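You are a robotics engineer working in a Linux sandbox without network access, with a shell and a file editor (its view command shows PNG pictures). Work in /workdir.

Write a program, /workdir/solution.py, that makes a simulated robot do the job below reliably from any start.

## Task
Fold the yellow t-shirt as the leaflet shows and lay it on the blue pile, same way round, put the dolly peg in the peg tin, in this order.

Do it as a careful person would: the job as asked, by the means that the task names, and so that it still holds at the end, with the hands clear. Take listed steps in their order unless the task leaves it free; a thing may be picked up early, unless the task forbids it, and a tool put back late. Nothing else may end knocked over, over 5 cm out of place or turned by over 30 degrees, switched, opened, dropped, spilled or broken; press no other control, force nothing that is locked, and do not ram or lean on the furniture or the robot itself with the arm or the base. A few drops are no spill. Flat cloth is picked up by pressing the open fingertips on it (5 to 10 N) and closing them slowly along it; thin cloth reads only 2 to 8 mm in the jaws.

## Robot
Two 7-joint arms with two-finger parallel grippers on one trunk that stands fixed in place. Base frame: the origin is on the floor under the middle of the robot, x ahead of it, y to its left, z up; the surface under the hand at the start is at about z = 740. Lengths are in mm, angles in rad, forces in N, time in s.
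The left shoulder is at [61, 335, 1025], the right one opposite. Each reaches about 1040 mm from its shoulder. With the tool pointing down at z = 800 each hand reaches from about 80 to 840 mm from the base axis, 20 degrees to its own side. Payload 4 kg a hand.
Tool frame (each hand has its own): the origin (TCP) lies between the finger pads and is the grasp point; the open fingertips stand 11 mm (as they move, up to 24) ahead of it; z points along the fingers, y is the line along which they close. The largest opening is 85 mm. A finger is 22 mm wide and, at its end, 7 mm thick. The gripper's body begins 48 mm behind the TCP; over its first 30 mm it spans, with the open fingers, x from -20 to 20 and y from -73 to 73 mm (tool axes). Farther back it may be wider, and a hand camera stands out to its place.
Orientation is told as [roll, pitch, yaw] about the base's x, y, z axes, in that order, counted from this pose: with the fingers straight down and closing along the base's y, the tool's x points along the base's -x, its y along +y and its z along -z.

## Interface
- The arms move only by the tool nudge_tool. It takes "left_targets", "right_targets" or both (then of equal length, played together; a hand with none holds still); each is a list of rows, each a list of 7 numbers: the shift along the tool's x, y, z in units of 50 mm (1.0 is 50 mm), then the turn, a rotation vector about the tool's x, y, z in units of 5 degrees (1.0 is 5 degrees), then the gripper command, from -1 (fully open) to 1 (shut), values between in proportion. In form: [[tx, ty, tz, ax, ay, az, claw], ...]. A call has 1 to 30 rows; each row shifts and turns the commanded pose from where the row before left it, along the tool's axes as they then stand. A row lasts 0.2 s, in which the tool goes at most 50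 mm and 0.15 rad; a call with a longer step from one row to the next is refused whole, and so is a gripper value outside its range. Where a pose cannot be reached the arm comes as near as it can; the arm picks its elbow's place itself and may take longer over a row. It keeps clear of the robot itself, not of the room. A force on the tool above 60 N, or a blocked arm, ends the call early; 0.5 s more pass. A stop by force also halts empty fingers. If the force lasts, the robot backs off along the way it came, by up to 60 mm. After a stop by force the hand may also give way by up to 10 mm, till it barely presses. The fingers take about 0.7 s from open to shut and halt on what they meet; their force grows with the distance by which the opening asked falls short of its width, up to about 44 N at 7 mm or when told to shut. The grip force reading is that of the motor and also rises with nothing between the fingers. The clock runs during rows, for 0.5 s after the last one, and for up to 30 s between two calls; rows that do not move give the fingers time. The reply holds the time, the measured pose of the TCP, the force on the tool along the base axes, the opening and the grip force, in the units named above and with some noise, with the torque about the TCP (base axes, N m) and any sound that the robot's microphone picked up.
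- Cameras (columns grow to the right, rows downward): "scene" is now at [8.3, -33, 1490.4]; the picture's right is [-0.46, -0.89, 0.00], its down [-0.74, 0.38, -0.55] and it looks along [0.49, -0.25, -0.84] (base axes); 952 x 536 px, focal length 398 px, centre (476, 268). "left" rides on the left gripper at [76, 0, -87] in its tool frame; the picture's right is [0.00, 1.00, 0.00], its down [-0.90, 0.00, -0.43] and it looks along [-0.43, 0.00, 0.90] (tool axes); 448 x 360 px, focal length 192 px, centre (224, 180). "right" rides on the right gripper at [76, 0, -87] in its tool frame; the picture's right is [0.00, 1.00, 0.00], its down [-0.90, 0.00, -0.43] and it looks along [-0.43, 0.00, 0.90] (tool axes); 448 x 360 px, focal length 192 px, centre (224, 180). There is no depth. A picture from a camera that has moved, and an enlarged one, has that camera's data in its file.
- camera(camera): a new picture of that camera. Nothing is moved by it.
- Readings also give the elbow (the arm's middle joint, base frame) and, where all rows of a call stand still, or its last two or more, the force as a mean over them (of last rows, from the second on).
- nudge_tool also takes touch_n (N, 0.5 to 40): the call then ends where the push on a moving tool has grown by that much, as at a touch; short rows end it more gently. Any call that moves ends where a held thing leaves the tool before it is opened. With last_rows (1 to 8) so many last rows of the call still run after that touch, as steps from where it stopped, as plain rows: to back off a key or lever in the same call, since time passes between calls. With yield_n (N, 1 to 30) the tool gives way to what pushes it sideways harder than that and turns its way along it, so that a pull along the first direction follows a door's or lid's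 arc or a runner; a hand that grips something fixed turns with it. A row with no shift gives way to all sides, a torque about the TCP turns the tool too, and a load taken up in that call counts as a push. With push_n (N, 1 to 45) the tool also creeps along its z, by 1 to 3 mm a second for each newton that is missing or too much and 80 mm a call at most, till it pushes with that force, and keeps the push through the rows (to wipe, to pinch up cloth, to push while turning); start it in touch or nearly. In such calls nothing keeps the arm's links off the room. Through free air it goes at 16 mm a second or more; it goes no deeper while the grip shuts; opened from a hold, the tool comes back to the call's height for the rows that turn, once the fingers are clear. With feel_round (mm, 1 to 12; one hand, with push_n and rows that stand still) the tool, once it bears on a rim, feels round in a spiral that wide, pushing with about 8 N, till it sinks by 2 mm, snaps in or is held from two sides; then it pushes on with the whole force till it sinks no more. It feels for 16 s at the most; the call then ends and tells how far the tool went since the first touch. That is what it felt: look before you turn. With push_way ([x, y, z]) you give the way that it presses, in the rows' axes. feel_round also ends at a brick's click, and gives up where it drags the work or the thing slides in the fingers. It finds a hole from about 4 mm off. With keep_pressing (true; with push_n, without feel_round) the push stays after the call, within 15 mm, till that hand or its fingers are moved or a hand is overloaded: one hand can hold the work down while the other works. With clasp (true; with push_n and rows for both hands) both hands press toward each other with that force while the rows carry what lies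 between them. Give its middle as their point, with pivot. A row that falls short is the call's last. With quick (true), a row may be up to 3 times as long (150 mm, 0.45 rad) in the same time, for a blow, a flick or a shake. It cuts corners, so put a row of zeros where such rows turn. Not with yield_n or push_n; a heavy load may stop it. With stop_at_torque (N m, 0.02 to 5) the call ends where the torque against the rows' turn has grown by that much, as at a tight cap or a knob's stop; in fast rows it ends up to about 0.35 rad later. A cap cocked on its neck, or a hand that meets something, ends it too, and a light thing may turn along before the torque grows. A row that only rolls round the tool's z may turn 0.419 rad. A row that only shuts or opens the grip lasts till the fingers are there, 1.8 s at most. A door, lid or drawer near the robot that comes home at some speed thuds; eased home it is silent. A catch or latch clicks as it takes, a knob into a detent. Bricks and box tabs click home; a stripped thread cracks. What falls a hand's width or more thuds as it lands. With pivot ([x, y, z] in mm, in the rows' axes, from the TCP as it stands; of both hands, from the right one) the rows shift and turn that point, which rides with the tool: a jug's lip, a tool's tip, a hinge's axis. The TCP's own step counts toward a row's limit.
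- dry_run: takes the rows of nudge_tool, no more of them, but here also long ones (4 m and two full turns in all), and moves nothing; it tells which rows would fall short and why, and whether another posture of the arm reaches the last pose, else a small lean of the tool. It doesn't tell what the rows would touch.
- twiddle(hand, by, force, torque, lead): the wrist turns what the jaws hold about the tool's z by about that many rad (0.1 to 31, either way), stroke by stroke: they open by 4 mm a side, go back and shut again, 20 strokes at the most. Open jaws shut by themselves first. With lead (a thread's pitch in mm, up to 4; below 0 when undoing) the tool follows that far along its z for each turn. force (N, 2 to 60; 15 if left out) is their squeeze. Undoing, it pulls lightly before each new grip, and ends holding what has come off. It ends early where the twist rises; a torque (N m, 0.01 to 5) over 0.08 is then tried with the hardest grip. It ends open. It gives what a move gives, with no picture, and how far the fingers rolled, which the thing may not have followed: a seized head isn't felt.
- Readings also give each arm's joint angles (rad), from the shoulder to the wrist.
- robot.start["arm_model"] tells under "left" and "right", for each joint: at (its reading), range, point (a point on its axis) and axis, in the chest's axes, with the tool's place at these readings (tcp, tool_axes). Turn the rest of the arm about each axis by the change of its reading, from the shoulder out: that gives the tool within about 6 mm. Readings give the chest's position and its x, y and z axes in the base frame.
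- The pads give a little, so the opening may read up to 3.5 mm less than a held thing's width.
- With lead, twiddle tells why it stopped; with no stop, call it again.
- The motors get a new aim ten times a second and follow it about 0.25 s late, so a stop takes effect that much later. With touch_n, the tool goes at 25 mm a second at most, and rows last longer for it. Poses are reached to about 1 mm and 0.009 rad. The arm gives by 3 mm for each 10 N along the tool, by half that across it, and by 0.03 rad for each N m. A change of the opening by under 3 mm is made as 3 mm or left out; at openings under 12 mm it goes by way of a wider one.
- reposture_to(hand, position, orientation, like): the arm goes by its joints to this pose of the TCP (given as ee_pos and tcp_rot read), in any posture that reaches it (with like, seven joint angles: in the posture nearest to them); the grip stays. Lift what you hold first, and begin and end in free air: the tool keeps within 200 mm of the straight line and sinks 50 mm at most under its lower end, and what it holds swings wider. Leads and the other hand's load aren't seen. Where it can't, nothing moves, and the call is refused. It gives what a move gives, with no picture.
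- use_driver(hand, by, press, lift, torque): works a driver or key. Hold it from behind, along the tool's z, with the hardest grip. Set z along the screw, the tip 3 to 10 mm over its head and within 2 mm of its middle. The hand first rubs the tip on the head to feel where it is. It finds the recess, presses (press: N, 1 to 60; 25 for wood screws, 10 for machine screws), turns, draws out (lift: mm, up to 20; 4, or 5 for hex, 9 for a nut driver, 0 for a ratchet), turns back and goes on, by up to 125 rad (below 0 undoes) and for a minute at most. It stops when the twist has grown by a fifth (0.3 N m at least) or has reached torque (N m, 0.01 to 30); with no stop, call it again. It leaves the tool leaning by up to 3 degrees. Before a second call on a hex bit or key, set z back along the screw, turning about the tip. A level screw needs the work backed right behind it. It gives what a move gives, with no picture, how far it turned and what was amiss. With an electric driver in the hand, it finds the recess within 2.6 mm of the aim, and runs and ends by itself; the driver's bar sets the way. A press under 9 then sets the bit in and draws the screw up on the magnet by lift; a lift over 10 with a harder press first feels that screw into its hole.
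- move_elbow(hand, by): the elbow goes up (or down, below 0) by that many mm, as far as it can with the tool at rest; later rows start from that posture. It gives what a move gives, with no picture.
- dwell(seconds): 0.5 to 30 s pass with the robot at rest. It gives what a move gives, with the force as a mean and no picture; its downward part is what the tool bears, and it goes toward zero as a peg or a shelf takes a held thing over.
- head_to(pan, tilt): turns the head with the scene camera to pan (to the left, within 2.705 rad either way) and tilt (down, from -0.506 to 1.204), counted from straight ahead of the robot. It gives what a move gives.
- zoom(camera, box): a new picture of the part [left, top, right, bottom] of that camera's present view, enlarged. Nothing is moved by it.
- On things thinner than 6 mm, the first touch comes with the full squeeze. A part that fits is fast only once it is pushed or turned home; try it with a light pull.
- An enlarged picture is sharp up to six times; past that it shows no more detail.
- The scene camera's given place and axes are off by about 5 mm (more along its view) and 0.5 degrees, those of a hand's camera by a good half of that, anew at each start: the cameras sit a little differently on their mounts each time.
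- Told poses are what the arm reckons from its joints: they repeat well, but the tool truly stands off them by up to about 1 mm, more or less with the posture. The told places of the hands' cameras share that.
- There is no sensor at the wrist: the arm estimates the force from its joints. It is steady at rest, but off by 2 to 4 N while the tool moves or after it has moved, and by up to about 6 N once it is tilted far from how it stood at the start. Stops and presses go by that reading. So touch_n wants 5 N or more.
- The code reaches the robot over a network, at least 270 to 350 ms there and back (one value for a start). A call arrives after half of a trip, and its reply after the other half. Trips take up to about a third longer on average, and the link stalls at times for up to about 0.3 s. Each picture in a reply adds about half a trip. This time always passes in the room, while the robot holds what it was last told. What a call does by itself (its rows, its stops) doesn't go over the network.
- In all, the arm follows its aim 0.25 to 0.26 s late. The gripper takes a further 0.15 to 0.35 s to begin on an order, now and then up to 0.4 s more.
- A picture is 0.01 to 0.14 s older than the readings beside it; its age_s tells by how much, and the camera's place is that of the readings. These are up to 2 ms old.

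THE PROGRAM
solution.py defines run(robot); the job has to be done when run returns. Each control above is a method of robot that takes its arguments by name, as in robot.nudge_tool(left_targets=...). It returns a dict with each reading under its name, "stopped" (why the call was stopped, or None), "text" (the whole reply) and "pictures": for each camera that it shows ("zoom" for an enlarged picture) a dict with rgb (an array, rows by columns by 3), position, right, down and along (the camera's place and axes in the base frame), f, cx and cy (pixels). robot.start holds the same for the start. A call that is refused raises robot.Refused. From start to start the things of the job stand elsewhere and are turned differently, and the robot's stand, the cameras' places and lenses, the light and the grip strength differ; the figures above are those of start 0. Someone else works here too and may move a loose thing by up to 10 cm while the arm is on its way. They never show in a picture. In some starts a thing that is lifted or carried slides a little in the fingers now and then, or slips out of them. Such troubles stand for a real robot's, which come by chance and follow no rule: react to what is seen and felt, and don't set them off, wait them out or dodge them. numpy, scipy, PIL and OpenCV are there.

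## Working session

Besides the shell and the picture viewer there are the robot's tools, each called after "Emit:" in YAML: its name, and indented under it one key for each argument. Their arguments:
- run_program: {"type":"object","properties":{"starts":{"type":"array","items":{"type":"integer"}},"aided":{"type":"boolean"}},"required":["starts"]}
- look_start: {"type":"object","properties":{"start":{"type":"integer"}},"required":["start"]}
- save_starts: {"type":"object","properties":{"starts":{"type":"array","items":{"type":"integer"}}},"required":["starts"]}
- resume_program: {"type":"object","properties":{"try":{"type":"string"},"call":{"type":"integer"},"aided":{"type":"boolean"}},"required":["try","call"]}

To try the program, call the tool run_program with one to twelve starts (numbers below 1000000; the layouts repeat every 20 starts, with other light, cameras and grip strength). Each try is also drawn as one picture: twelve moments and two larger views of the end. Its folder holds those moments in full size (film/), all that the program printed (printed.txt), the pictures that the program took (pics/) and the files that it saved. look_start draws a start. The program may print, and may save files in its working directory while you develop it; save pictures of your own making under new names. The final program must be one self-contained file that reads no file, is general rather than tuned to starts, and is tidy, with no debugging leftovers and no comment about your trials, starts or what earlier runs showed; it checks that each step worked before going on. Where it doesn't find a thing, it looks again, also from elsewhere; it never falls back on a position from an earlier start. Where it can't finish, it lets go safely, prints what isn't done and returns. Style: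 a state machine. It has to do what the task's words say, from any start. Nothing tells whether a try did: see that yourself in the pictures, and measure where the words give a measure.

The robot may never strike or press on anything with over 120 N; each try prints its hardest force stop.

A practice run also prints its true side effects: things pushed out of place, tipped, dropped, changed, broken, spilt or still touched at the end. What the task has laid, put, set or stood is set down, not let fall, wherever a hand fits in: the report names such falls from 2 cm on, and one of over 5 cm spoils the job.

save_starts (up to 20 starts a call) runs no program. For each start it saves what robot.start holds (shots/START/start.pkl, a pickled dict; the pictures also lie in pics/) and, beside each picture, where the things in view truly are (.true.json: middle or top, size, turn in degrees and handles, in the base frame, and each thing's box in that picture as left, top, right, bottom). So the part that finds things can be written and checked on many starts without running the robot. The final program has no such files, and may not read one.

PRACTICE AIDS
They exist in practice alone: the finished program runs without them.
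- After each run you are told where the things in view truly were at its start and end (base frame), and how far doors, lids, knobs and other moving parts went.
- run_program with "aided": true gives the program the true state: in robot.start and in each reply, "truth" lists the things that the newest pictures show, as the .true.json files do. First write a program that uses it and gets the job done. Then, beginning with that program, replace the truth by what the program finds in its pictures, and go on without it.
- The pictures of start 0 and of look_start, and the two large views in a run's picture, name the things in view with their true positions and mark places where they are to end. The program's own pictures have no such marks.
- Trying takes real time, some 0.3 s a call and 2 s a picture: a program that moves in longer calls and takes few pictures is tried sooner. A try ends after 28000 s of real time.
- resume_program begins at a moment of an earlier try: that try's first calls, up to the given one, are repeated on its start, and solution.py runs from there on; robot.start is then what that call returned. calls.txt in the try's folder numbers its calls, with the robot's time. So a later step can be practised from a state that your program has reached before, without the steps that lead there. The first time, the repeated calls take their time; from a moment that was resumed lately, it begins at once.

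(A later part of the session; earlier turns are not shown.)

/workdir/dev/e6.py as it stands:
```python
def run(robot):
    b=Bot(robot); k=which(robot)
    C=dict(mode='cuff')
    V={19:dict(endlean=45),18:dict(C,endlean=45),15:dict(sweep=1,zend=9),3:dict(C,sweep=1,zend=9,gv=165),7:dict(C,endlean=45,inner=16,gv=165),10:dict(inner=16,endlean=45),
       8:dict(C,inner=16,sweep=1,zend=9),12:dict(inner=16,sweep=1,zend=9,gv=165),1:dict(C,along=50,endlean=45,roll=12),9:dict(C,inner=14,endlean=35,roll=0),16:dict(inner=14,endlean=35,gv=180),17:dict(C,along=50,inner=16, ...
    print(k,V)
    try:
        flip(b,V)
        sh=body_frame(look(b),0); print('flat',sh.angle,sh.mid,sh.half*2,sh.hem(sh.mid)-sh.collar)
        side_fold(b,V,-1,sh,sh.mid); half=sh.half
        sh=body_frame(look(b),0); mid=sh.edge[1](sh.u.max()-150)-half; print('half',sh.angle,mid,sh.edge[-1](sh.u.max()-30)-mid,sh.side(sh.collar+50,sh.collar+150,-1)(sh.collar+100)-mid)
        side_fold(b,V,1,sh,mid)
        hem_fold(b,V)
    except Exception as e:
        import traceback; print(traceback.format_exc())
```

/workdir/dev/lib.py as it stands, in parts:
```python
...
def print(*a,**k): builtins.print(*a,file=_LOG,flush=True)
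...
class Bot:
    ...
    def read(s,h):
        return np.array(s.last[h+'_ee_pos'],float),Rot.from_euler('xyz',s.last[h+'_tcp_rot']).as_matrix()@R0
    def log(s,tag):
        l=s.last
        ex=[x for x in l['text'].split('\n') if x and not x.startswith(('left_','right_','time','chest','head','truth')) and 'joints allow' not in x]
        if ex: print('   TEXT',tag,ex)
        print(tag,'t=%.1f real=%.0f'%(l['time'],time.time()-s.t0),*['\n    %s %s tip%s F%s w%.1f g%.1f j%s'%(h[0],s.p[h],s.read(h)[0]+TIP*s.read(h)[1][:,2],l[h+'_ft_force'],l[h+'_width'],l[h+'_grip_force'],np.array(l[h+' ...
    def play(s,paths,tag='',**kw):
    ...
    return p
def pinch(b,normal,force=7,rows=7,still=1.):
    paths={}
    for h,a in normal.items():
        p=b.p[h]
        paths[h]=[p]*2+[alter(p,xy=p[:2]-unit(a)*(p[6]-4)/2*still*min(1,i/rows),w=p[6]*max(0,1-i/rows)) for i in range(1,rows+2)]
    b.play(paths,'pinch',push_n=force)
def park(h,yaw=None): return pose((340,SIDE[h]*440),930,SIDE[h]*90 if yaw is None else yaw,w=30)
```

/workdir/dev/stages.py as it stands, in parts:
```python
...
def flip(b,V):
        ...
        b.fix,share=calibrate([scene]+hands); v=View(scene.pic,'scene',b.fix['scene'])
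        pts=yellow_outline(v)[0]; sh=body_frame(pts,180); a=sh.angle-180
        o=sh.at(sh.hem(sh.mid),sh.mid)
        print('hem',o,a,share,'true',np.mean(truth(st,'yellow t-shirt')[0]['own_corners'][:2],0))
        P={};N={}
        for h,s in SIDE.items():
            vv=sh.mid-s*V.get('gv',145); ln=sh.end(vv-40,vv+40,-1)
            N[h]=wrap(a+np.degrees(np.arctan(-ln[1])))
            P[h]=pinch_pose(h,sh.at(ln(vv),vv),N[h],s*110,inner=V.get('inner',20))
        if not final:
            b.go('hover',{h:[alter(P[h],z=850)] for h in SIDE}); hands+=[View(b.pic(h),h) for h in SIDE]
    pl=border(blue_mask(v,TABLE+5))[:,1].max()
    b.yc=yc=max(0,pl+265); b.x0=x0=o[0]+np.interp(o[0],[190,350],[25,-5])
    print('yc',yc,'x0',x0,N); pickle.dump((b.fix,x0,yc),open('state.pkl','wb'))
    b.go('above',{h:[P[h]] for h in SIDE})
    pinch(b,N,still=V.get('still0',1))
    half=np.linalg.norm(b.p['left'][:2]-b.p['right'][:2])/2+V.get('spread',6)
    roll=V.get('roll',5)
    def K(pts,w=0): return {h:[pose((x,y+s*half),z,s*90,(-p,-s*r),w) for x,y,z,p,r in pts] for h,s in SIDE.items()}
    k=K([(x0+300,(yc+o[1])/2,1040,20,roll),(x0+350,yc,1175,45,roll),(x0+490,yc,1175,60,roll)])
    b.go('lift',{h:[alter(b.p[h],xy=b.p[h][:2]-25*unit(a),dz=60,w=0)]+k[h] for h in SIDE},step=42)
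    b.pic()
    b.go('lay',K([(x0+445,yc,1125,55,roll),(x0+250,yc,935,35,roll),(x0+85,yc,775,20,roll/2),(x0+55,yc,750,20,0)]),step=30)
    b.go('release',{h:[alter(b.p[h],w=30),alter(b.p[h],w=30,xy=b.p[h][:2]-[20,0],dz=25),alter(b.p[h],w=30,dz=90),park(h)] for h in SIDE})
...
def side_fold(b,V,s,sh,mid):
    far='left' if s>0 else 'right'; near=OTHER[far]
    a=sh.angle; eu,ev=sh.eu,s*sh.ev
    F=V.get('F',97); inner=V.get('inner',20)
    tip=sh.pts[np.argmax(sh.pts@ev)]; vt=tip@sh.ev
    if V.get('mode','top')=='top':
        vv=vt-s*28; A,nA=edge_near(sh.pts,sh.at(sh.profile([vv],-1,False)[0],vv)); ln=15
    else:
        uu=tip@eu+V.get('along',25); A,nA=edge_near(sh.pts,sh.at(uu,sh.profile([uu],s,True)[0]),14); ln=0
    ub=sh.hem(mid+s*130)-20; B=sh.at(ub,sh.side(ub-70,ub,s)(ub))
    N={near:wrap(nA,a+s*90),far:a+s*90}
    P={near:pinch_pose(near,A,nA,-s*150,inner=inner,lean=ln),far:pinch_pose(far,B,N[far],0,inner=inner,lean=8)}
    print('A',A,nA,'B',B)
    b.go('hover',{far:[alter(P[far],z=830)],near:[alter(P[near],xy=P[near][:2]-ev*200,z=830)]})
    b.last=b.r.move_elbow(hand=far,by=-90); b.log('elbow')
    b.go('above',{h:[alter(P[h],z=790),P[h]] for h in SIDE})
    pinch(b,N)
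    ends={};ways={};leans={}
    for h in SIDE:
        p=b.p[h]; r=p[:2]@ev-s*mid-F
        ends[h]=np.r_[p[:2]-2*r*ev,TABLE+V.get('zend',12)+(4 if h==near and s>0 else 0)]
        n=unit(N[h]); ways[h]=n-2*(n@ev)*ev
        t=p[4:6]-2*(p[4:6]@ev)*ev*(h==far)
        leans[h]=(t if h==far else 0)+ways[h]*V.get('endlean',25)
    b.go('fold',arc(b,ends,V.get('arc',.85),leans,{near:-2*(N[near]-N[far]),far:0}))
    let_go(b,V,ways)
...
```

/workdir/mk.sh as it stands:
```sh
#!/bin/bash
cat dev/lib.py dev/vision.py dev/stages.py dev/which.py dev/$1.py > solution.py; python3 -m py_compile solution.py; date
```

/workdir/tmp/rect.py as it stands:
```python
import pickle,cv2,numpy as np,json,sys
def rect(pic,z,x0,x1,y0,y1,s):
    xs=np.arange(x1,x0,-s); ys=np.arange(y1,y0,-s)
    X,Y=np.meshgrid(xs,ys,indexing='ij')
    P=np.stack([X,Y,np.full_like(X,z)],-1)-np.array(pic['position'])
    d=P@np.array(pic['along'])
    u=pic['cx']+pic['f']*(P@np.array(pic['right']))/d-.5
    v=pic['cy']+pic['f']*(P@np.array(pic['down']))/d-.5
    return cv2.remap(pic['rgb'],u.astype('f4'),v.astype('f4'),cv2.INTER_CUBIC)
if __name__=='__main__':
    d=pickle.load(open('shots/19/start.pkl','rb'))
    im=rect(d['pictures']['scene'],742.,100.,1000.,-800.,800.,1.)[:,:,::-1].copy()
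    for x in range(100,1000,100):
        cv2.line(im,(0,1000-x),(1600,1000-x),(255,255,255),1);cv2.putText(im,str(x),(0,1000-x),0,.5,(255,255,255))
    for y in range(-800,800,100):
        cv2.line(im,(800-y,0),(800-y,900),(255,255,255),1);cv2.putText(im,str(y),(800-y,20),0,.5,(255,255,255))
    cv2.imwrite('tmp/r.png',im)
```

```bash
cd /workdir && python3 - <<'E'
import re
s=open('dev/lib.py').read()
s=s.replace("def pinch(b,normal,force=7,rows=7,still=1.):","def pinch(b,normal,force=7,rows=5,still=0.):")
s=s.replace("""    b.play(paths,'pinch',push_n=force)
""","""    b.play(paths,'pinch',push_n=force)
    if min(b.last[h+'_width'] for h in normal)<1: raise RuntimeError('missed')
""")
open('dev/lib.py','w').write(s)
s=open('dev/stages.py').read()
s=s.replace("pinch(b,N,still=V.get('still0',1))","pinch(b,N)").replace("inner=V.get('inner',20))\n        if not final","inner=V.get('inner0',22))\n        if not final")
open('dev/stages.py','w').write(s)
s=open('dev/e6.py').read()
s=s.replace("inner=14","inner=18").replace("inner=16","inner=18")
open('dev/e6.py','w').write(s)
E
grep -n "inner" dev/stages.py | cut -c1-150; ./mk.sh e6; python3 tmp/fake.py 19 18
```

```text
27:            P[h]=pinch_pose(h,sh.at(ln(vv),vv),N[h],s*110,inner=V.get('inner0',22))
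65:    F=V.get('F',97); inner=V.get('inner',20)
73:    P={near:pinch_pose(near,A,nA,-s*150,inner=inner,lean=ln),far:pinch_pose(far,B,N[far],0,inner=inner,lean=8)}
90:    inner=V.get('hinner',24); g=V.get('g',70)
91:    P={h:pinch_pose(h,sh.at(sh.hem(sh.mid+s*g),sh.mid+s*g),sh.angle,s*90,inner=inner,w=inner+12,lean=V.get('hlean',25)) for h,s in SIDE.items()}
94:    ends={h:np.r_[b.p[h][:2]+sh.eu*(sh.collar+16+inner-b.p[h][:2]@sh.eu),TABLE+26] for h in SIDE}
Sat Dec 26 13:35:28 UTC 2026
19 82.3 ok
18 72.7 ok
```

Emit:
run_program:
  starts: [1,3,7,8,9,10,12,15,16,17,18,19]
  aided: true

```text
start 1: the program ran to its end; ended at 53 s after 18 calls; force stops 0; side effects: picker tee is still touched; picture: runs/009_start1/film.png
truly, at the start (base frame, mm): yellow t-shirt middle [472.0, 59.0, 742.0], its own corners (two of the hem, then the upper outer ends) [[227.0, 205.0, 742.0], [255.0, -127.0, 742.0], [608.0, -183.0, 743.0], [565.0, 320.0, 743.0]], the middle of its top edge [674.0, 75.0, 742.0], 100% lying open; dolly peg middle [427.0, 313.0, 748.0], turned -19.0 degrees; peg tin top [565.0, -400.0, 744.0], turned -90.0 degrees; peg tin middle [565.0, -400.0, 757.0], turned -90.0 degrees; folded blue t-shirt middle [383.0, -426.0, 771.0], turned -89.0 degrees; folded blue t-shirt middle [382.0, -423.0, 750.0], turned -92.0 degrees; leaflet middle [805.0, -50.0, 873.0], turned -93.0 degrees
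truly, at the end (base frame, mm): yellow t-shirt middle [465.0, 4.0, 748.0], its own corners (two of the hem, then the upper outer ends) [[684.0, 156.0, 742.0], [666.0, -113.0, 794.0], [427.0, -183.0, 772.0], [345.0, 239.0, 746.0]], the middle of its top edge [275.0, -12.0, 742.0], 89% lying open; dolly peg middle [427.0, 313.0, 748.0], turned -19.0 degrees; peg tin top [565.0, -400.0, 744.0], turned -90.0 degrees; leaflet middle [805.0, -50.0, 873.0], turned -93.0 degrees; peg tin middle [565.0, -400.0, 757.0], turned -90.0 degrees; folded blue t-shirt middle [383.0, -426.0, 771.0], turned -89.0 degrees; folded blue t-shirt middle [382.0, -423.0, 750.0], turned -92.0 degrees

start 3: the program ran to its end; ended at 101 s after 32 calls; force stops 0; side effects: none; picture: runs/009_start3/film.png
truly, at the start (base frame, mm): yellow t-shirt middle [578.0, -29.0, 742.0], its own corners (two of the hem, then the upper outer ends) [[349.0, 140.0, 742.0], [345.0, -193.0, 742.0], [690.0, -283.0, 743.0], [696.0, 222.0, 743.0]], the middle of its top edge [781.0, -32.0, 742.0], 100% lying open; dolly peg middle [383.0, 363.0, 748.0], turned -162.0 degrees; peg tin top [665.0, -500.0, 744.0], turned -90.0 degrees; folded blue t-shirt middle [459.0, -515.0, 771.0], turned -86.0 degrees; folded blue t-shirt middle [460.0, -509.0, 750.0], turned -88.0 degrees; peg tin middle [665.0, -500.0, 757.0], turned -90.0 degrees
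truly, at the end (base frame, mm): yellow t-shirt middle [475.0, -14.0, 755.0], its own corners (two of the hem, then the upper outer ends) [[366.0, 41.0, 753.0], [363.0, -43.0, 748.0], [481.0, -4.0, 762.0], [478.0, -102.0, 755.0]], the middle of its top edge [366.0, -4.0, 742.0], 26% lying open; dolly peg middle [383.0, 363.0, 748.0], turned -162.0 degrees; peg tin top [665.0, -500.0, 744.0], turned -90.0 degrees; folded blue t-shirt middle [459.0, -515.0, 771.0], turned -86.0 degrees; folded blue t-shirt middle [460.0, -509.0, 750.0], turned -88.0 degrees; peg tin middle [665.0, -500.0, 757.0], turned -90.0 degrees

start 7: the program ran to its end; ended at 55 s after 19 calls; force stops 0; side effects: picker tee is still touched; picture: runs/009_start7/film.png
truly, at the start (base frame, mm): yellow t-shirt middle [530.0, 24.0, 742.0], its own corners (two of the hem, then the upper outer ends) [[307.0, 202.0, 742.0], [291.0, -131.0, 742.0], [633.0, -233.0, 743.0], [657.0, 271.0, 743.0]], the middle of its top edge [733.0, 15.0, 742.0], 100% lying open; dolly peg middle [452.0, 417.0, 748.0], turned 168.0 degrees; peg tin top [615.0, -400.0, 744.0], turned -90.0 degrees; folded blue t-shirt middle [388.0, -339.0, 771.0], turned -93.0 degrees; folded blue t-shirt middle [386.0, -339.0, 750.0], turned -96.0 degrees; peg tin middle [615.0, -400.0, 757.0], turned -90.0 degrees; leaflet middle [861.0, -151.0, 873.0], turned -86.0 degrees
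truly, at the end (base frame, mm): yellow t-shirt middle [501.0, 32.0, 752.0], its own corners (two of the hem, then the upper outer ends) [[725.0, 180.0, 742.0], [698.0, -80.0, 793.0], [409.0, -95.0, 846.0], [414.0, 232.0, 741.0]], the middle of its top edge [318.0, 27.0, 742.0], 82% lying open; dolly peg middle [452.0, 417.0, 748.0], turned 168.0 degrees; peg tin top [615.0, -400.0, 744.0], turned -90.0 degrees; leaflet middle [861.0, -151.0, 873.0], turned -86.0 degrees; folded blue t-shirt middle [388.0, -339.0, 771.0], turned -93.0 degrees; folded blue t-shirt middle [386.0, -339.0, 750.0], turned -96.0 degrees; peg tin middle [615.0, -400.0, 757.0], turned -90.0 degrees

start 8: the program ran to its end; ended at 101 s after 30 calls; force stops 0; side effects: picker tee is still touched; picture: runs/009_start8/film.png
truly, at the start (base frame, mm): yellow t-shirt middle [439.0, 69.0, 742.0], its own corners (two of the hem, then the upper outer ends) [[212.0, 242.0, 742.0], [203.0, -91.0, 742.0], [547.0, -187.0, 743.0], [561.0, 318.0, 743.0]], the middle of its top edge [642.0, 63.0, 742.0], 100% lying open; dolly peg middle [435.0, 383.0, 748.0], turned -42.0 degrees; peg tin top [565.0, -350.0, 744.0], turned -90.0 degrees; peg tin middle [565.0, -350.0, 757.0], turned -90.0 degrees; folded blue t-shirt middle [378.0, -365.0, 771.0], turned -92.0 degrees; folded blue t-shirt middle [377.0, -363.0, 750.0], turned -94.0 degrees; leaflet middle [811.0, 17.0, 873.0], turned -89.0 degrees
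truly, at the end (base frame, mm): yellow t-shirt middle [449.0, -12.0, 748.0], its own corners (two of the hem, then the upper outer ends) [[667.0, 45.0, 758.0], [638.0, -7.0, 767.0], [363.0, -5.0, 751.0], [370.0, -83.0, 760.0]], the middle of its top edge [258.0, -15.0, 742.0], 50% lying open; dolly peg middle [435.0, 383.0, 748.0], turned -42.0 degrees; peg tin top [565.0, -350.0, 744.0], turned -90.0 degrees; leaflet middle [811.0, 17.0, 873.0], turned -89.0 degrees; peg tin middle [565.0, -350.0, 757.0], turned -90.0 degrees; folded blue t-shirt middle [378.0, -365.0, 771.0], turned -92.0 degrees; folded blue t-shirt middle [377.0, -363.0, 750.0], turned -94.0 degrees

start 9: the program ran to its end; ended at 49 s after 21 calls; force stops 0; side effects: picker tee is still touched; picture: runs/009_start9/film.png
truly, at the start (base frame, mm): yellow t-shirt middle [483.0, 53.0, 742.0], its own corners (two of the hem, then the upper outer ends) [[255.0, 224.0, 742.0], [248.0, -109.0, 742.0], [593.0, -202.0, 743.0], [603.0, 303.0, 743.0]], the middle of its top edge [686.0, 49.0, 742.0], 100% lying open; dolly peg middle [285.0, 287.0, 748.0], turned -123.0 degrees; peg tin top [615.0, -400.0, 744.0], turned -90.0 degrees; folded blue t-shirt middle [403.0, -415.0, 771.0], turned -100.0 degrees; peg tin middle [615.0, -400.0, 757.0], turned -90.0 degrees; folded blue t-shirt middle [401.0, -416.0, 750.0], turned -102.0 degrees; leaflet middle [869.0, -146.0, 873.0], turned -86.0 degrees
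truly, at the end (base frame, mm): yellow t-shirt middle [470.0, 32.0, 747.0], its own corners (two of the hem, then the upper outer ends) [[662.0, 152.0, 742.0], [668.0, -36.0, 754.0], [399.0, 37.0, 774.0], [360.0, 249.0, 743.0]], the middle of its top edge [281.0, 2.0, 742.0], 74% lying open; dolly peg middle [285.0, 287.0, 748.0], turned -123.0 degrees; peg tin top [615.0, -400.0, 744.0], turned -90.0 degrees; leaflet middle [869.0, -146.0, 873.0], turned -86.0 degrees; peg tin middle [615.0, -400.0, 757.0], turned -90.0 degrees; folded blue t-shirt middle [401.0, -416.0, 750.0], turned -102.0 degrees; folded blue t-shirt middle [403.0, -415.0, 771.0], turned -100.0 degrees

start 10: the program ran to its end; ended at 88 s after 27 calls; force stops 0; side effects: picker tee is still touched; picture: runs/009_start10/film.png
truly, at the start (base frame, mm): yellow t-shirt middle [544.0, 109.0, 742.0], its own corners (two of the hem, then the upper outer ends) [[321.0, 287.0, 742.0], [304.0, -46.0, 742.0], [646.0, -149.0, 743.0], [671.0, 355.0, 743.0]], the middle of its top edge [747.0, 98.0, 742.0], 100% lying open; dolly peg middle [463.0, 517.0, 748.0], turned 81.0 degrees; peg tin top [665.0, -350.0, 744.0], turned -90.0 degrees; folded blue t-shirt middle [438.0, -332.0, 771.0], turned -89.0 degrees; folded blue t-shirt middle [436.0, -329.0, 750.0], turned -92.0 degrees; peg tin middle [665.0, -350.0, 757.0], turned -90.0 degrees
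truly, at the end (base frame, mm): yellow t-shirt middle [509.0, 47.0, 748.0], its own corners (two of the hem, then the upper outer ends) [[749.0, 151.0, 759.0], [708.0, -4.0, 752.0], [364.0, 59.0, 754.0], [421.0, 234.0, 790.0]], the middle of its top edge [326.0, 17.0, 742.0], 70% lying open; dolly peg middle [463.0, 517.0, 748.0], turned 81.0 degrees; peg tin top [665.0, -350.0, 744.0], turned -90.0 degrees; leaflet middle [917.0, 47.0, 873.0], turned -91.0 degrees

start 12: the program ran to its end; ended at 42 s after 17 calls; force stops 0; side effects: picker tee is still touched; picture: runs/009_start12/film.png
truly, at the start (base frame, mm): yellow t-shirt middle [436.0, -6.0, 742.0], its own corners (two of the hem, then the upper outer ends) [[206.0, 163.0, 742.0], [203.0, -170.0, 742.0], [548.0, -260.0, 743.0], [554.0, 245.0, 743.0]], the middle of its top edge [639.0, -8.0, 742.0], 100% lying open; dolly peg middle [317.0, 403.0, 748.0], turned 119.0 degrees; peg tin top [565.0, -400.0, 744.0], turned -90.0 degrees; folded blue t-shirt middle [334.0, -346.0, 771.0], turned -88.0 degrees; peg tin middle [565.0, -400.0, 757.0], turned -90.0 degrees; folded blue t-shirt middle [333.0, -342.0, 750.0], turned -90.0 degrees; leaflet middle [808.0, -13.0, 873.0], turned -89.0 degrees
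truly, at the end (base frame, mm): yellow t-shirt middle [413.0, -9.0, 743.0], its own corners (two of the hem, then the upper outer ends) [[640.0, 149.0, 742.0], [644.0, -165.0, 742.0], [311.0, -250.0, 751.0], [296.0, 234.0, 751.0]], the middle of its top edge [219.0, -16.0, 742.0], 99% lying open; dolly peg middle [317.0, 403.0, 748.0], turned 119.0 degrees; peg tin top [565.0, -400.0, 744.0], turned -90.0 degrees; folded blue t-shirt middle [333.0, -342.0, 750.0], turned -90.0 degrees; folded blue t-shirt middle [334.0, -346.0, 771.0], turned -88.0 degrees; leaflet middle [808.0, -13.0, 873.0], turned -89.0 degrees; peg tin middle [565.0, -400.0, 757.0], turned -90.0 degrees; bar of soap middle [840.0, -550.0, 755.0], turned -96.0 degrees

start 15: the program ran to its end; ended at 107 s after 32 calls; force stops 0; side effects: none; picture: runs/009_start15/film.png
truly, at the start (base frame, mm): yellow t-shirt middle [466.0, 60.0, 742.0], its own corners (two of the hem, then the upper outer ends) [[235.0, 226.0, 742.0], [235.0, -107.0, 742.0], [581.0, -193.0, 743.0], [581.0, 312.0, 743.0]], the middle of its top edge [669.0, 60.0, 742.0], 100% lying open; dolly peg middle [367.0, 401.0, 748.0], turned -172.0 degrees; peg tin top [565.0, -350.0, 744.0], turned -90.0 degrees; folded blue t-shirt middle [367.0, -334.0, 771.0], turned -69.0 degrees; folded blue t-shirt middle [365.0, -330.0, 750.0], turned -72.0 degrees; peg tin middle [565.0, -350.0, 757.0], turned -90.0 degrees; leaflet middle [816.0, -55.0, 873.0], turned -91.0 degrees
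truly, at the end (base frame, mm): yellow t-shirt middle [371.0, 31.0, 756.0], its own corners (two of the hem, then the upper outer ends) [[263.0, 68.0, 750.0], [281.0, 11.0, 746.0], [373.0, 85.0, 745.0], [361.0, -35.0, 757.0]], the middle of its top edge [268.0, 36.0, 742.0], 23% lying open; dolly peg middle [367.0, 401.0, 748.0], turned -172.0 degrees; peg tin top [565.0, -350.0, 744.0], turned -90.0 degrees; folded blue t-shirt middle [367.0, -334.0, 771.0], turned -69.0 degrees; folded blue t-shirt middle [365.0, -330.0, 750.0], turned -72.0 degrees; peg tin middle [565.0, -350.0, 757.0], turned -90.0 degrees

start 16: the program ran to its end; ended at 75 s after 25 calls; force stops 0; side effects: picker tee is still touched; picture: runs/009_start16/film.png
truly, at the start (base frame, mm): yellow t-shirt middle [458.0, -29.0, 742.0], its own corners (two of the hem, then the upper outer ends) [[220.0, 128.0, 742.0], [234.0, -205.0, 742.0], [583.0, -276.0, 743.0], [562.0, 228.0, 743.0]], the middle of its top edge [661.0, -21.0, 742.0], 100% lying open; dolly peg middle [391.0, 320.0, 748.0], turned 38.0 degrees; peg tin top [565.0, -450.0, 744.0], turned -90.0 degrees; peg tin middle [565.0, -450.0, 757.0], turned -90.0 degrees; folded blue t-shirt middle [366.0, -467.0, 771.0], turned -101.0 degrees; folded blue t-shirt middle [365.0, -467.0, 750.0], turned -104.0 degrees; leaflet middle [802.0, -50.0, 873.0], turned -89.0 degrees
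truly, at the end (base frame, mm): yellow t-shirt middle [432.0, 37.0, 754.0], its own corners (two of the hem, then the upper outer ends) [[661.0, 122.0, 787.0], [654.0, -15.0, 759.0], [327.0, 77.0, 745.0], [346.0, 185.0, 826.0]], the middle of its top edge [249.0, 12.0, 742.0], 64% lying open; dolly peg middle [391.0, 320.0, 748.0], turned 38.0 degrees; peg tin top [565.0, -450.0, 744.0], turned -90.0 degrees; leaflet middle [802.0, -50.0, 873.0], turned -89.0 degrees

start 17: the program ran to its end; ended at 53 s after 17 calls; force stops 0; side effects: picker tee is still touched; picture: runs/009_start17/film.png
truly, at the start (base frame, mm): yellow t-shirt middle [420.0, 73.0, 742.0], its own corners (two of the hem, then the upper outer ends) [[189.0, 240.0, 742.0], [188.0, -93.0, 742.0], [534.0, -180.0, 743.0], [536.0, 325.0, 743.0]], the middle of its top edge [623.0, 72.0, 742.0], 100% lying open; dolly peg middle [327.0, 361.0, 748.0], turned 110.0 degrees; peg tin top [565.0, -350.0, 744.0], turned -90.0 degrees; peg tin middle [565.0, -350.0, 757.0], turned -90.0 degrees; leaflet middle [824.0, 8.0, 873.0], turned -88.0 degrees; folded blue t-shirt middle [352.0, -393.0, 771.0], turned -94.0 degrees; folded blue t-shirt middle [350.0, -394.0, 750.0], turned -97.0 degrees
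truly, at the end (base frame, mm): yellow t-shirt middle [421.0, -2.0, 744.0], its own corners (two of the hem, then the upper outer ends) [[647.0, 145.0, 742.0], [619.0, -143.0, 747.0], [330.0, -245.0, 751.0], [319.0, 237.0, 745.0]], the middle of its top edge [227.0, -6.0, 743.0], 97% lying open; dolly peg middle [327.0, 361.0, 748.0], turned 110.0 degrees; peg tin top [565.0, -350.0, 744.0], turned -90.0 degrees; folded blue t-shirt middle [350.0, -394.0, 750.0], turned -97.0 degrees; folded blue t-shirt middle [352.0, -393.0, 771.0], turned -94.0 degrees; peg tin middle [565.0, -350.0, 757.0], turned -90.0 degrees; leaflet middle [824.0, 8.0, 873.0], turned -88.0 degrees; bar of soap middle [840.0, -500.0, 755.0], turned -96.0 degrees

start 18: the program ran to its end; ended at 53 s after 17 calls; force stops 0; side effects: picker tee is still touched; picture: runs/009_start18/film.png
truly, at the start (base frame, mm): yellow t-shirt middle [497.0, -7.0, 742.0], its own corners (two of the hem, then the upper outer ends) [[266.0, 159.0, 742.0], [266.0, -174.0, 742.0], [612.0, -260.0, 743.0], [612.0, 245.0, 743.0]], the middle of its top edge [700.0, -7.0, 742.0], 100% lying open; dolly peg middle [459.0, 395.0, 748.0], turned -46.0 degrees; peg tin top [615.0, -400.0, 744.0], turned -90.0 degrees; folded blue t-shirt middle [380.0, -356.0, 771.0], turned -90.0 degrees; folded blue t-shirt middle [379.0, -354.0, 750.0], turned -93.0 degrees; peg tin middle [615.0, -400.0, 757.0], turned -90.0 degrees; leaflet middle [879.0, 7.0, 873.0], turned -90.0 degrees
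truly, at the end (base frame, mm): yellow t-shirt middle [483.0, -6.0, 744.0], its own corners (two of the hem, then the upper outer ends) [[697.0, 145.0, 742.0], [666.0, -139.0, 742.0], [414.0, -236.0, 743.0], [363.0, 234.0, 747.0]], the middle of its top edge [292.0, -15.0, 742.0], 95% lying open; dolly peg middle [459.0, 395.0, 748.0], turned -46.0 degrees; peg tin top [615.0, -400.0, 744.0], turned -90.0 degrees; folded blue t-shirt middle [379.0, -354.0, 750.0], turned -93.0 degrees; folded blue t-shirt middle [380.0, -356.0, 771.0], turned -90.0 degrees; leaflet middle [879.0, 7.0, 873.0], turned -90.0 degrees; peg tin middle [615.0, -400.0, 757.0], turned -90.0 degrees

start 19: the program ran to its end; ended at 117 s after 32 calls; force stops 0; side effects: none; picture: runs/009_start19/film.png
truly, at the start (base frame, mm): yellow t-shirt middle [483.0, 37.0, 742.0], its own corners (two of the hem, then the upper outer ends) [[252.0, 203.0, 742.0], [252.0, -130.0, 742.0], [598.0, -216.0, 743.0], [598.0, 289.0, 743.0]], the middle of its top edge [686.0, 37.0, 742.0], 100% lying open; dolly peg middle [495.0, 409.0, 748.0], turned 167.0 degrees; peg tin top [615.0, -400.0, 744.0], turned -90.0 degrees; folded blue t-shirt middle [388.0, -406.0, 771.0], turned -88.0 degrees; peg tin middle [615.0, -400.0, 757.0], turned -90.0 degrees; folded blue t-shirt middle [386.0, -402.0, 750.0], turned -91.0 degrees; leaflet middle [862.0, 52.0, 873.0], turned -90.0 degrees
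truly, at the end (base frame, mm): yellow t-shirt middle [389.0, -11.0, 754.0], its own corners (two of the hem, then the upper outer ends) [[284.0, -5.0, 744.0], [288.0, -44.0, 752.0], [370.0, -4.0, 757.0], [373.0, -66.0, 756.0]], the middle of its top edge [289.0, -15.0, 742.0], 24% lying open; dolly peg middle [495.0, 409.0, 748.0], turned 167.0 degrees; peg tin top [615.0, -400.0, 744.0], turned -90.0 degrees; folded blue t-shirt middle [388.0, -406.0, 771.0], turned -88.0 degrees; folded blue t-shirt middle [386.0, -402.0, 750.0], turned -91.0 degrees; peg tin middle [615.0, -400.0, 757.0], turned -90.0 degrees
```

```bash
cd /workdir; for d in runs/009_start*; do echo "== $d $(head -1 $d/log.txt)"; grep -E "TEXT|Error|^flat|^half|^strip" $d/log.txt | cut -c1-260; done; python3 tmp/top.py 009 1800 1.6
```

```text
== runs/009_start1 1 {'mode': 'cuff', 'along': 50, 'endlean': 45, 'roll': 12}
flat 3.3353067757555146 -24.133385984038227 318.89071479362013 420.8797528186972
   TEXT fold ['right hand out of reach, approached as far as the arm can: row 6 (row 6: the arm would meet the other arm; short by 9.0 mm and 0.035 rad)']
    if np.linalg.norm(s.read(h)[0]-tcp(s.p[h]))>12: raise RuntimeError('short '+tag)
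RuntimeError: short fold
== runs/009_start10 10 {'inner': 18, 'endlean': 45}
flat 3.5647253114296675 -24.16348450524471 315.69385922677316 438.7717489333431
half -6.9749445024422 83.14173702207049 -84.57348414614165 -118.06037711167994
   TEXT fold ['left hand out of reach, approached as far as the arm can: row 5 (row 5: joint 1 at its end (1 is at the shoulder); short by 5.0 mm and 0.017 rad)']
    if np.linalg.norm(s.read(h)[0]-tcp(s.p[h]))>12: raise RuntimeError('short '+tag)
RuntimeError: short fold
== runs/009_start12 12 {'inner': 18, 'sweep': 1, 'zend': 9, 'gv': 165}
flat 1.606511988881495 -13.086291292169406 326.18748525260924 442.32045654402845
    if min(b.last[h+'_width'] for h in normal)<1: raise RuntimeError('missed')
RuntimeError: missed
== runs/009_start15 15 {'sweep': 1, 'zend': 9}
flat 1.8577051551055257 22.831894053192485 323.12051744284815 424.73570240553823
half 4.455008724535165 -2.9014566405772655 -81.46435198896893 -78.15176699881809
strip -0.2229396506905341 164.6074005066895 439.170781904303
== runs/009_start16 16 {'inner': 18, 'endlean': 35, 'gv': 180}
flat -1.8479083179194846 22.324847955219596 326.3172876786906 418.84482355145684
half -3.096465179959627 21.587739692540453 -83.32832113748321 -81.65628083927734
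   TEXT fold ['left hand out of reach, approached as far as the arm can: row 5 (row 5: joint 1 at its end (1 is at the shoulder); short by 3.0 mm and 0.0 rad)']
    if np.linalg.norm(s.read(h)[0]-tcp(s.p[h]))>12: raise RuntimeError('short '+tag)
RuntimeError: short fold
== runs/009_start17 17 {'mode': 'cuff', 'along': 50, 'inner': 18, 'endlean': 55, 'spread': 10}
flat 1.4510277462141277 -8.237728121734676 318.7223386122978 438.77111356928094
    if min(b.last[h+'_width'] for h in normal)<1: raise RuntimeError('missed')
RuntimeError: missed
== runs/009_start18 18 {'mode': 'cuff', 'endlean': 45}
flat 4.272234150485502 -38.74065016551361 317.23409506298134 426.03347632630033
    if min(b.last[h+'_width'] for h in normal)<1: raise RuntimeError('missed')
RuntimeError: missed
== runs/009_start19 19 {'endlean': 45}
flat 1.9762861299993173 -17.541546003020343 319.2826812928648 434.43386537908845
half 1.9414856599572947 -26.367709725925238 -87.70653659617703 -86.24734196551901
strip 4.598148699793748 170.78359862114164 435.35200856711964
== runs/009_start3 3 {'mode': 'cuff', 'sweep': 1, 'zend': 9, 'gv': 165}
flat 1.4325266125380576 -14.948686332345005 321.04371668747984 429.5504210696692
half 5.276440189682156 -53.35579789069149 -83.15194173645486 -83.92937948554876
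strip 1.0093014571040761 180.69430253246423 434.72277069682633
== runs/009_start7 7 {'mode': 'cuff', 'endlean': 45, 'inner': 18, 'gv': 165}
flat -0.14581040065372503 30.282959265048376 315.61825138586266 418.36574272794303
   TEXT fold ['stops so far: 1', 'stopped in row 8 (left hand): the arm was blocked (arm near the other arm); the commanded pose is now the measured one']
== runs/009_start8 8 {'mode': 'cuff', 'inner': 18, 'sweep': 1, 'zend': 9}
flat 3.550786012751765 -26.622223818741716 318.9343316632642 422.7496364148028
half 5.042046473920081 -35.433753441388006 -90.88762759067342 -85.188531871031
strip 3.4288130552243423 178.92659967987512 420.7033834269397
    if min(b.last[h+'_width'] for h in normal)<1: raise RuntimeError('missed')
RuntimeError: missed
== runs/009_start9 9 {'mode': 'cuff', 'inner': 18, 'endlean': 35, 'roll': 0}
flat -0.5669864043029252 16.117838410204172 316.43290794788015 429.79379180416316
   TEXT fold ['stops so far: 1', 'stopped in row 16 (left hand): the arm was blocked (arm near the other arm); the commanded pose is now the measured one']
   TEXT release ['stops so far: 2', 'stopped in row 1 (left hand): the arm was blocked (arm near the other arm); the commanded pose is now the measured one']
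half -34.24460516883544 207.81441703954061 66.23524928876384 -75.87808654889733
```

View /workdir/tmp/a.png

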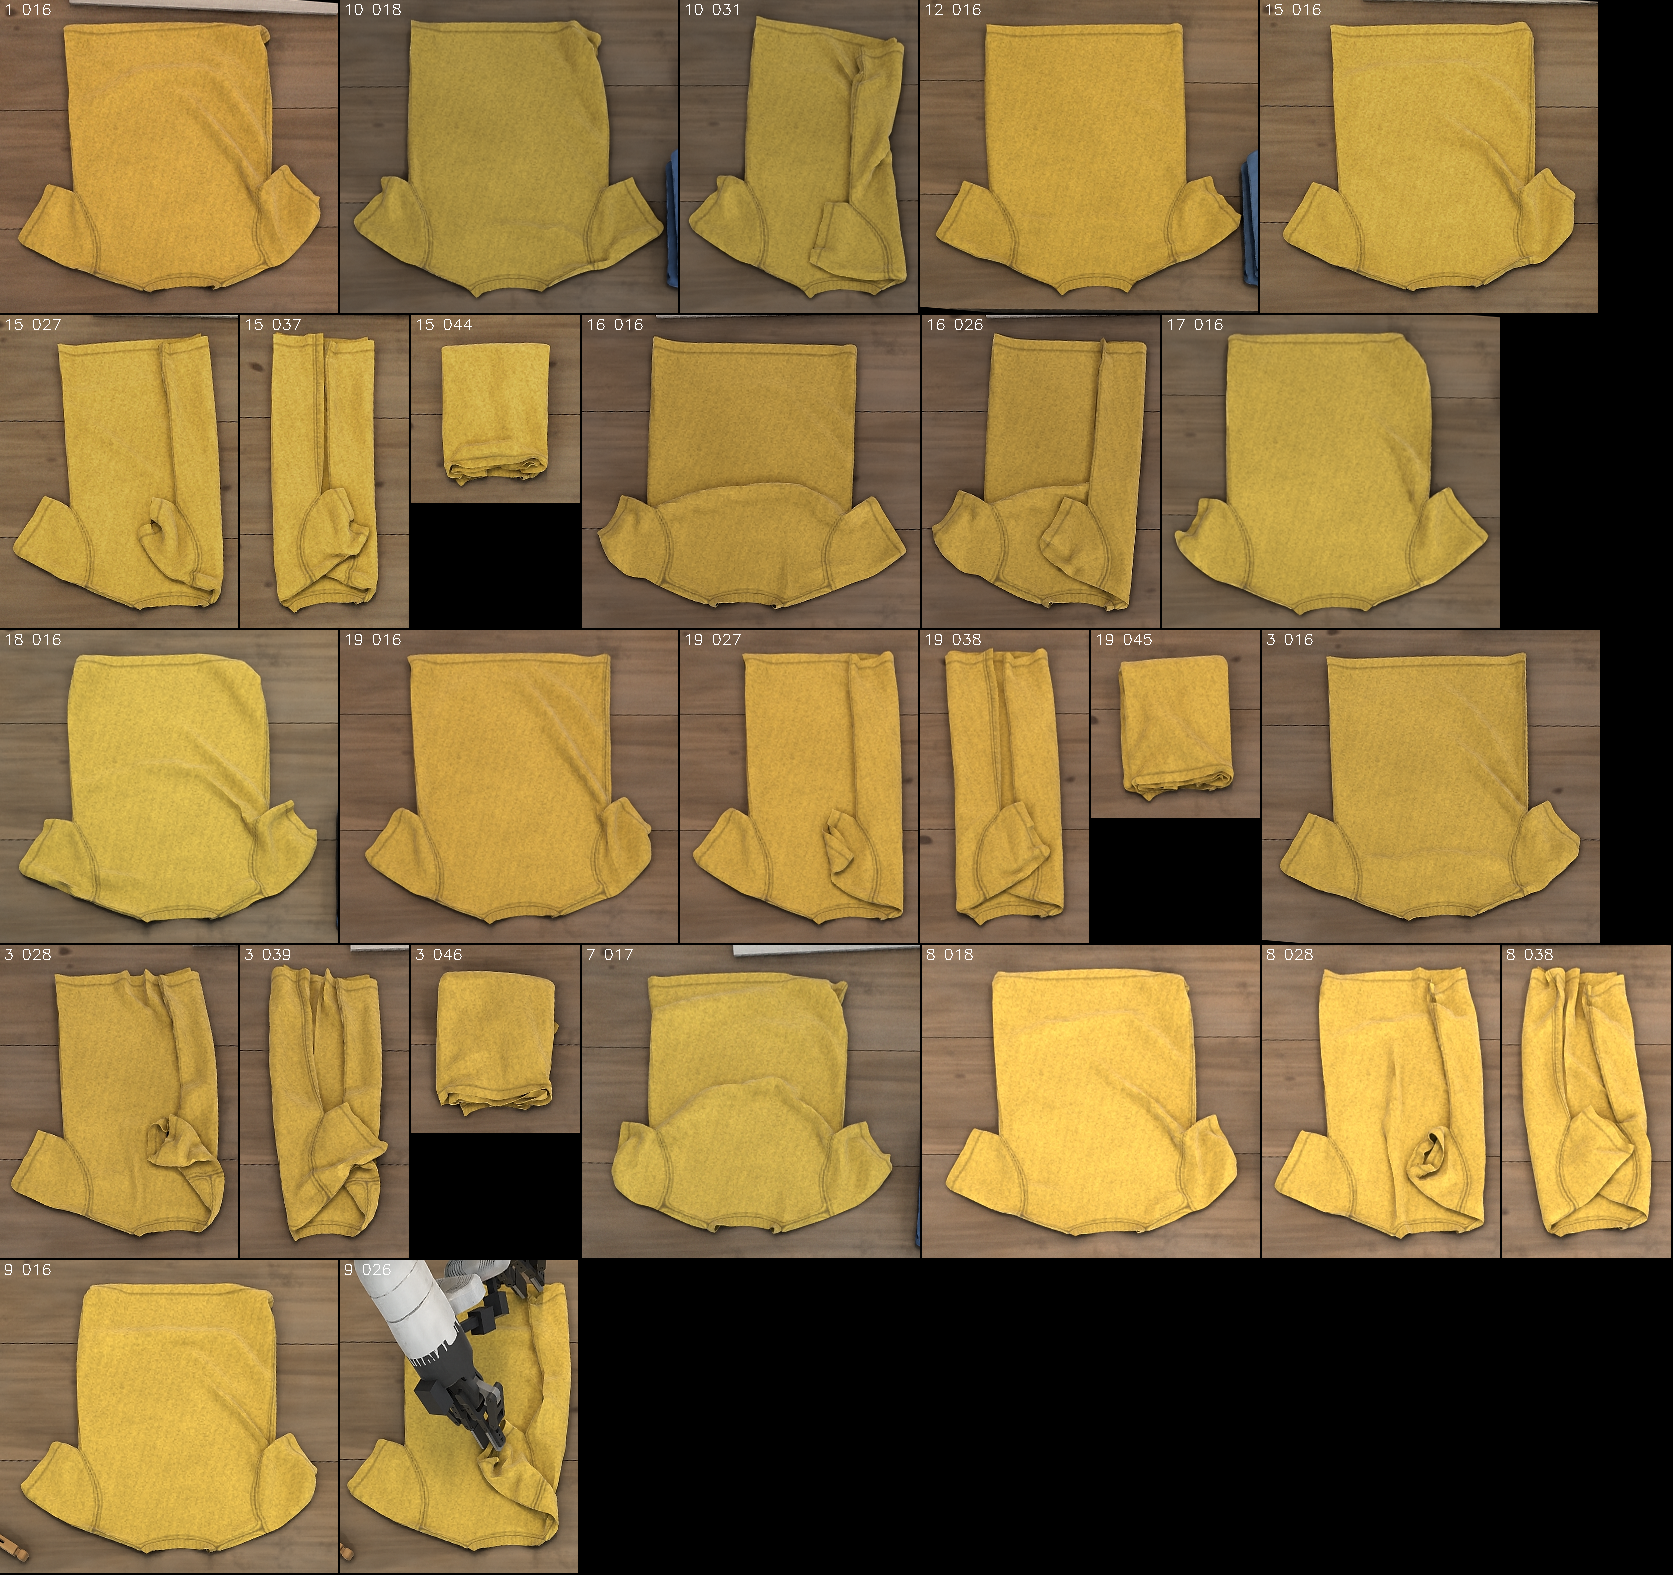

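```bash
cd /workdir && cat > tmp/w.py <<'E'
import sys,glob,re
for d in sorted(glob.glob(f'runs/{sys.argv[1]}_start*')):
    L=open(d+'/log.txt').read().split('\n'); out=[]
    for i,l in enumerate(L):
        t=l.split(' ')[0]
        if t in sys.argv[2:] and ' t=' in l:
            out.append(t[0]+':'+'/'.join(re.search(r' w([\d.]+) g',L[i+k]).group(1) for k in(1,2)))
    print(d.split('start')[1],*out)
E
python3 tmp/w.py 009 pinch lift lay fold; python3 tmp/w.py 007 pinch lift lay fold; grep -h "^hem" runs/009_start*/log.txt | awk 'NR%2==0' | sed 's/np.float64//g' | cut -c1-120; ls runs/009_start19/pics | tr '\n' ' '; cat runs/009_start19/calls.txt | cut -c1-100 | head -14
```

```text
1 p:3.1/3.1 l:2.8/2.5 l:2.5/2.5 p:2.5/2.5 f:2.5/2.5
10 p:4.9/4.2 l:2.3/2.3 l:1.9/2.3 p:2.3/1.5 f:2.3/1.5 f:2.3/1.5 p:2.3/2.3 f:2.3/1.9
12 p:3.2/3.2 l:3.2/3.2 l:2.8/2.8 p:2.0/0.0
15 p:3.6/2.1 l:2.9/1.5 l:2.9/2.1 p:2.9/2.5 f:2.5/2.5 p:2.5/2.5 f:2.1/2.5 p:2.1/2.1 f:2.1/2.1
16 p:1.9/1.9 l:1.9/1.9 l:1.9/1.9 p:1.9/2.5 f:1.9/1.9 p:3.7/1.9 f:1.9/1.9
17 p:4.8/3.6 l:4.0/3.1 l:2.9/3.1 p:4.3/0.0
18 p:3.0/3.4 l:2.7/1.9 l:2.7/1.9 p:3.0/0.0
19 p:4.8/2.5 l:2.8/2.0 l:2.5/2.0 p:2.5/2.0 f:2.5/2.0 p:2.0/2.0 f:2.0/2.0 p:4.8/2.5 f:2.0/2.5
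3 p:3.6/2.3 l:3.1/2.1 l:3.1/2.1 p:2.1/2.1 f:2.1/2.1 p:2.1/2.1 f:2.1/1.6 p:1.6/3.1 f:1.6/3.1
7 p:1.9/2.3 l:1.9/2.3 l:1.9/2.3 p:1.9/2.3 f:1.9/2.3
8 p:3.5/2.0 l:3.2/2.0 l:2.9/2.0 p:2.3/2.3 f:2.0/2.3 p:1.7/1.7 f:1.7/1.7 p:0.0/2.3
9 p:3.2/2.3 l:2.8/2.1 l:2.8/2.1 p:2.3/1.6 f:2.3/1.6
10 p:5.3/4.9 l:3.0/2.7 l:3.0/2.7
12 p:3.2/3.2 l:2.8/2.8 l:2.8/2.8 p:2.8/6.8 f:2.8/3.2 f:2.8/3.2 p:2.4/3.2 f:2.4/3.2 f:2.4/3.2
15 p:3.6/3.6 l:3.2/3.2 l:3.2/3.2
18 p:4.9/3.0 l:3.0/3.0 l:3.0/3.0 p:5.3/5.3 f:4.9/3.0 f:3.0/3.0 p:1.9/4.2 f:1.9/2.3 f:1.9/2.3
19 p:3.5/5.2 l:3.2/3.2 l:3.2/3.2 p:4.5/2.8 f:3.5/2.8 f:3.5/2.8 p:0.0/2.0 f:0.0/2.0 f:0.0/2.0
3 p:2.1/29.9 p:2.1/3.6 l:2.1/3.1 l:2.1/2.9 p:2.9/29.9 p:2.9/0.0 f:2.3/0.0 f:2.3/0.0 p:5.7/29.9 p:5.7/3.6 f:2.1/3.1 f:2.1/3.1
7 p:3.4/3.0 l:3.0/3.0 l:3.0/3.0
8 p:3.5/29.6 p:3.5/3.5 l:3.2/3.2 l:3.2/3.2 p:4.1/29.9 p:4.1/2.3 f:4.1/2.3 f:3.5/2.3 p:0.0/30.4 p:0.0/4.1 f:0.0/3.5 f:0.0/3.5
hem [240.2  39.2] 4.7723641354454855 [(1.0), (1.0), (0.83), (0.86)] true [241.  39. 742.]
hem [312.2 120.8] -2.8316737848929563 [(0.96), (0.93), (0.87), (0.94)] true [312.5 120.5 742. ]
hem [202.8  -3.9] -0.625134210904406 [(1.0), (1.0), (0.82), (0.86)] true [204.5  -3.5 742. ]
hem [232.5  58.6] 0.2817802508168654 [(1.0), (0.95), (0.86), (0.84)] true [235.   59.5 742. ]
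hem [226.  -38.5] 2.5016725194661547 [(1.0), (0.98), (0.89), (0.96)] true [227.  -38.5 742. ]
hem [187.1  72.7] -0.00063456453548838 [(1.0), (1.0), (0.84), (0.85)] true [188.5  73.5 742. ]
hem [265.5  -7.5] 2.842170943040401e-14 [(0.96), (0.97), (0.85), (0.85)] true [266.   -7.5 742. ]
hem [250.5  36.5] 0.0 [(0.95), (0.99), (0.84), (0.85)] true [252.   36.5 742. ]
hem [346.2 -26.6] -0.9126351710830249 [(0.88), (0.88), (0.8), (0.87)] true [347.  -26.5 742. ]
hem [296.5  35.6] -2.649156101367936 [(0.97), (0.96), (0.85), (0.88)] true [299.   35.5 742. ]
hem [206.4  75.4] -1.8020103470788058 [(1.0), (1.0), (0.86), (0.9)] true [207.5  75.5 742. ]
hem [249.  57.] -1.158557421951457 [(0.98), (1.0), (0.81), (0.83)] true [251.5  57.5 742. ]
000_left.json 000_left.png 000_right.json 000_right.png 000_scene.json 000_scene.png 003_scene.json 003_scene.png 005_left.json 005_left.png 006_right.json 006_right.png 012_scene.json 012_scene.png 016_zoom.json 016_zoom.png 027_zoom.json 027_zoom.png 038_zoom.json 038_zoom.png 045_zoom.json 045_zoom.png 1 1.4 s head_to
2 4.8 s nudge_tool
3 5.2 s camera
4 9.6 s nudge_tool
5 9.8 s camera
6 10.5 s camera
7 12.9 s nudge_tool
8 21.3 s nudge_tool
9 26.1 s nudge_tool
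10 26.4 s camera
11 32.0 s nudge_tool
12 36.8 s nudge_tool
13 37.2 s zoom
14 41.5 s nudge_tool
```

```bash
cd /workdir && cat tmp/mont.py; ls runs/009_start19/film; grep TRUTH runs/009_start19/log.txt | tail -2 | cut -c1-700; grep TRUTH runs/009_start15/log.txt | tail -2| cut -c1-700; python3 - <<'E'
import cv2,numpy as np
ims=[cv2.imread(f) for f in['runs/009_start19/pics/045_zoom.png','runs/009_start15/pics/044_zoom.png','runs/009_start3/pics/046_zoom.png']]
print([i.shape for i in ims])
out=[]
for im in ims:
    hsv=cv2.cvtColor(im,cv2.COLOR_BGR2HSV); m=(hsv[...,0]>18)&(hsv[...,0]<35)&(hsv[...,1]>130)&(hsv[...,2]>110)
    m=cv2.morphologyEx(m.astype('u1'),cv2.MORPH_OPEN,np.ones((9,9))); i,j=np.nonzero(m)
    c=im[max(0,i.min()-25):i.max()+25,max(0,j.min()-25):j.max()+25]; out.append(cv2.resize(c,(int(c.shape[1]*420/c.shape[0]),420)))
cv2.imwrite('tmp/a.png',np.hstack(out))
E
```

```text
import sys,cv2,numpy as np
# usage: mont.py out cols height files...
out,cols,H=sys.argv[1],int(sys.argv[2]),int(sys.argv[3])
ims=[]
for f in sys.argv[4:]:
    crop=None
    if ':' in f: f,c=f.split(':'); crop=list(map(int,c.split(',')))
    im=cv2.imread(f)
    if crop: im=im[crop[1]:crop[3],crop[0]:crop[2]]
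    im=cv2.resize(im,(int(im.shape[1]*H/im.shape[0]),H),interpolation=cv2.INTER_AREA if H<im.shape[0] else cv2.INTER_CUBIC)
    cv2.putText(im,f.split('/')[-1][:-4],(4,16),0,.5,(255,255,255),2);cv2.putText(im,f.split('/')[-1][:-4],(4,16),0,.5,(0,0,0),1)
    ims.append(im)
rows=[np.hstack(ims[k:k+cols]) for k in range(0,len(ims),cols)]
W=max(r.shape[1] for r in rows)
cv2.imwrite(out,np.vstack([np.pad(r,((0,0),(0,W-r.shape[1]),(0,0))) for r in rows]))
00_0s.png
01_5s.png
02_21s.png
03_26s.png
04_37s.png
05_43s.png
06_62s.png
07_71s.png
08_87s.png
09_94s.png
10_116s.png
11_117s.png
TRUTH {'centre': [467.0, -5.0, 748.0], 'corners': [[281.0, -93.0, 743.0], [695.0, -71.0, 744.0], [695.0, 87.0, 748.0], [279.0, 71.0, 755.0]], 'top_z': 774.0, 'own_corners': [[691.0, 26.0, 756.0], [685.0, -1.0, 756.0], [361.0, -5.0, 757.0], [364.0, -68.0, 760.0]], 'lies_open': 0.48, 'neck': [279.0, -12.0, 742.0]}
TRUTH {'centre': [389.0, -11.0, 754.0], 'corners': [[290.0, -95.0, 759.0], [487.0, -87.0, 759.0], [477.0, 74.0, 755.0], [285.0, 69.0, 749.0]], 'top_z': 781.0, 'own_corners': [[284.0, -5.0, 744.0], [288.0, -44.0, 752.0], [370.0, -4.0, 757.0], [373.0, -66.0, 756.0]], 'lies_open': 0.24, 'neck': [289.0, -15.0, 742.0]}
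TRUTH {'centre': [448.0, 30.0, 748.0], 'corners': [[266.0, -48.0, 753.0], [667.0, -49.0, 752.0], [680.0, 106.0, 753.0], [251.0, 96.0, 747.0]], 'top_z': 775.0, 'own_corners': [[673.0, 42.0, 755.0], [663.0, 21.0, 757.0], [360.0, 83.0, 746.0], [356.0, -39.0, 761.0]], 'lies_open': 0.46, 'neck': [257.0, 28.0, 742.0]}
TRUTH {'centre': [371.0, 31.0, 756.0], 'corners': [[271.0, -48.0, 769.0], [461.0, -53.0, 761.0], [461.0, 113.0, 754.0], [261.0, 106.0, 758.0]], 'top_z': 781.0, 'own_corners': [[263.0, 68.0, 750.0], [281.0, 11.0, 746.0], [373.0, 85.0, 745.0], [361.0, -35.0, 757.0]], 'lies_open': 0.23, 'neck': [268.0, 36.0, 742.0]}
[(536, 952, 3), (536, 952, 3), (536, 952, 3)]
```

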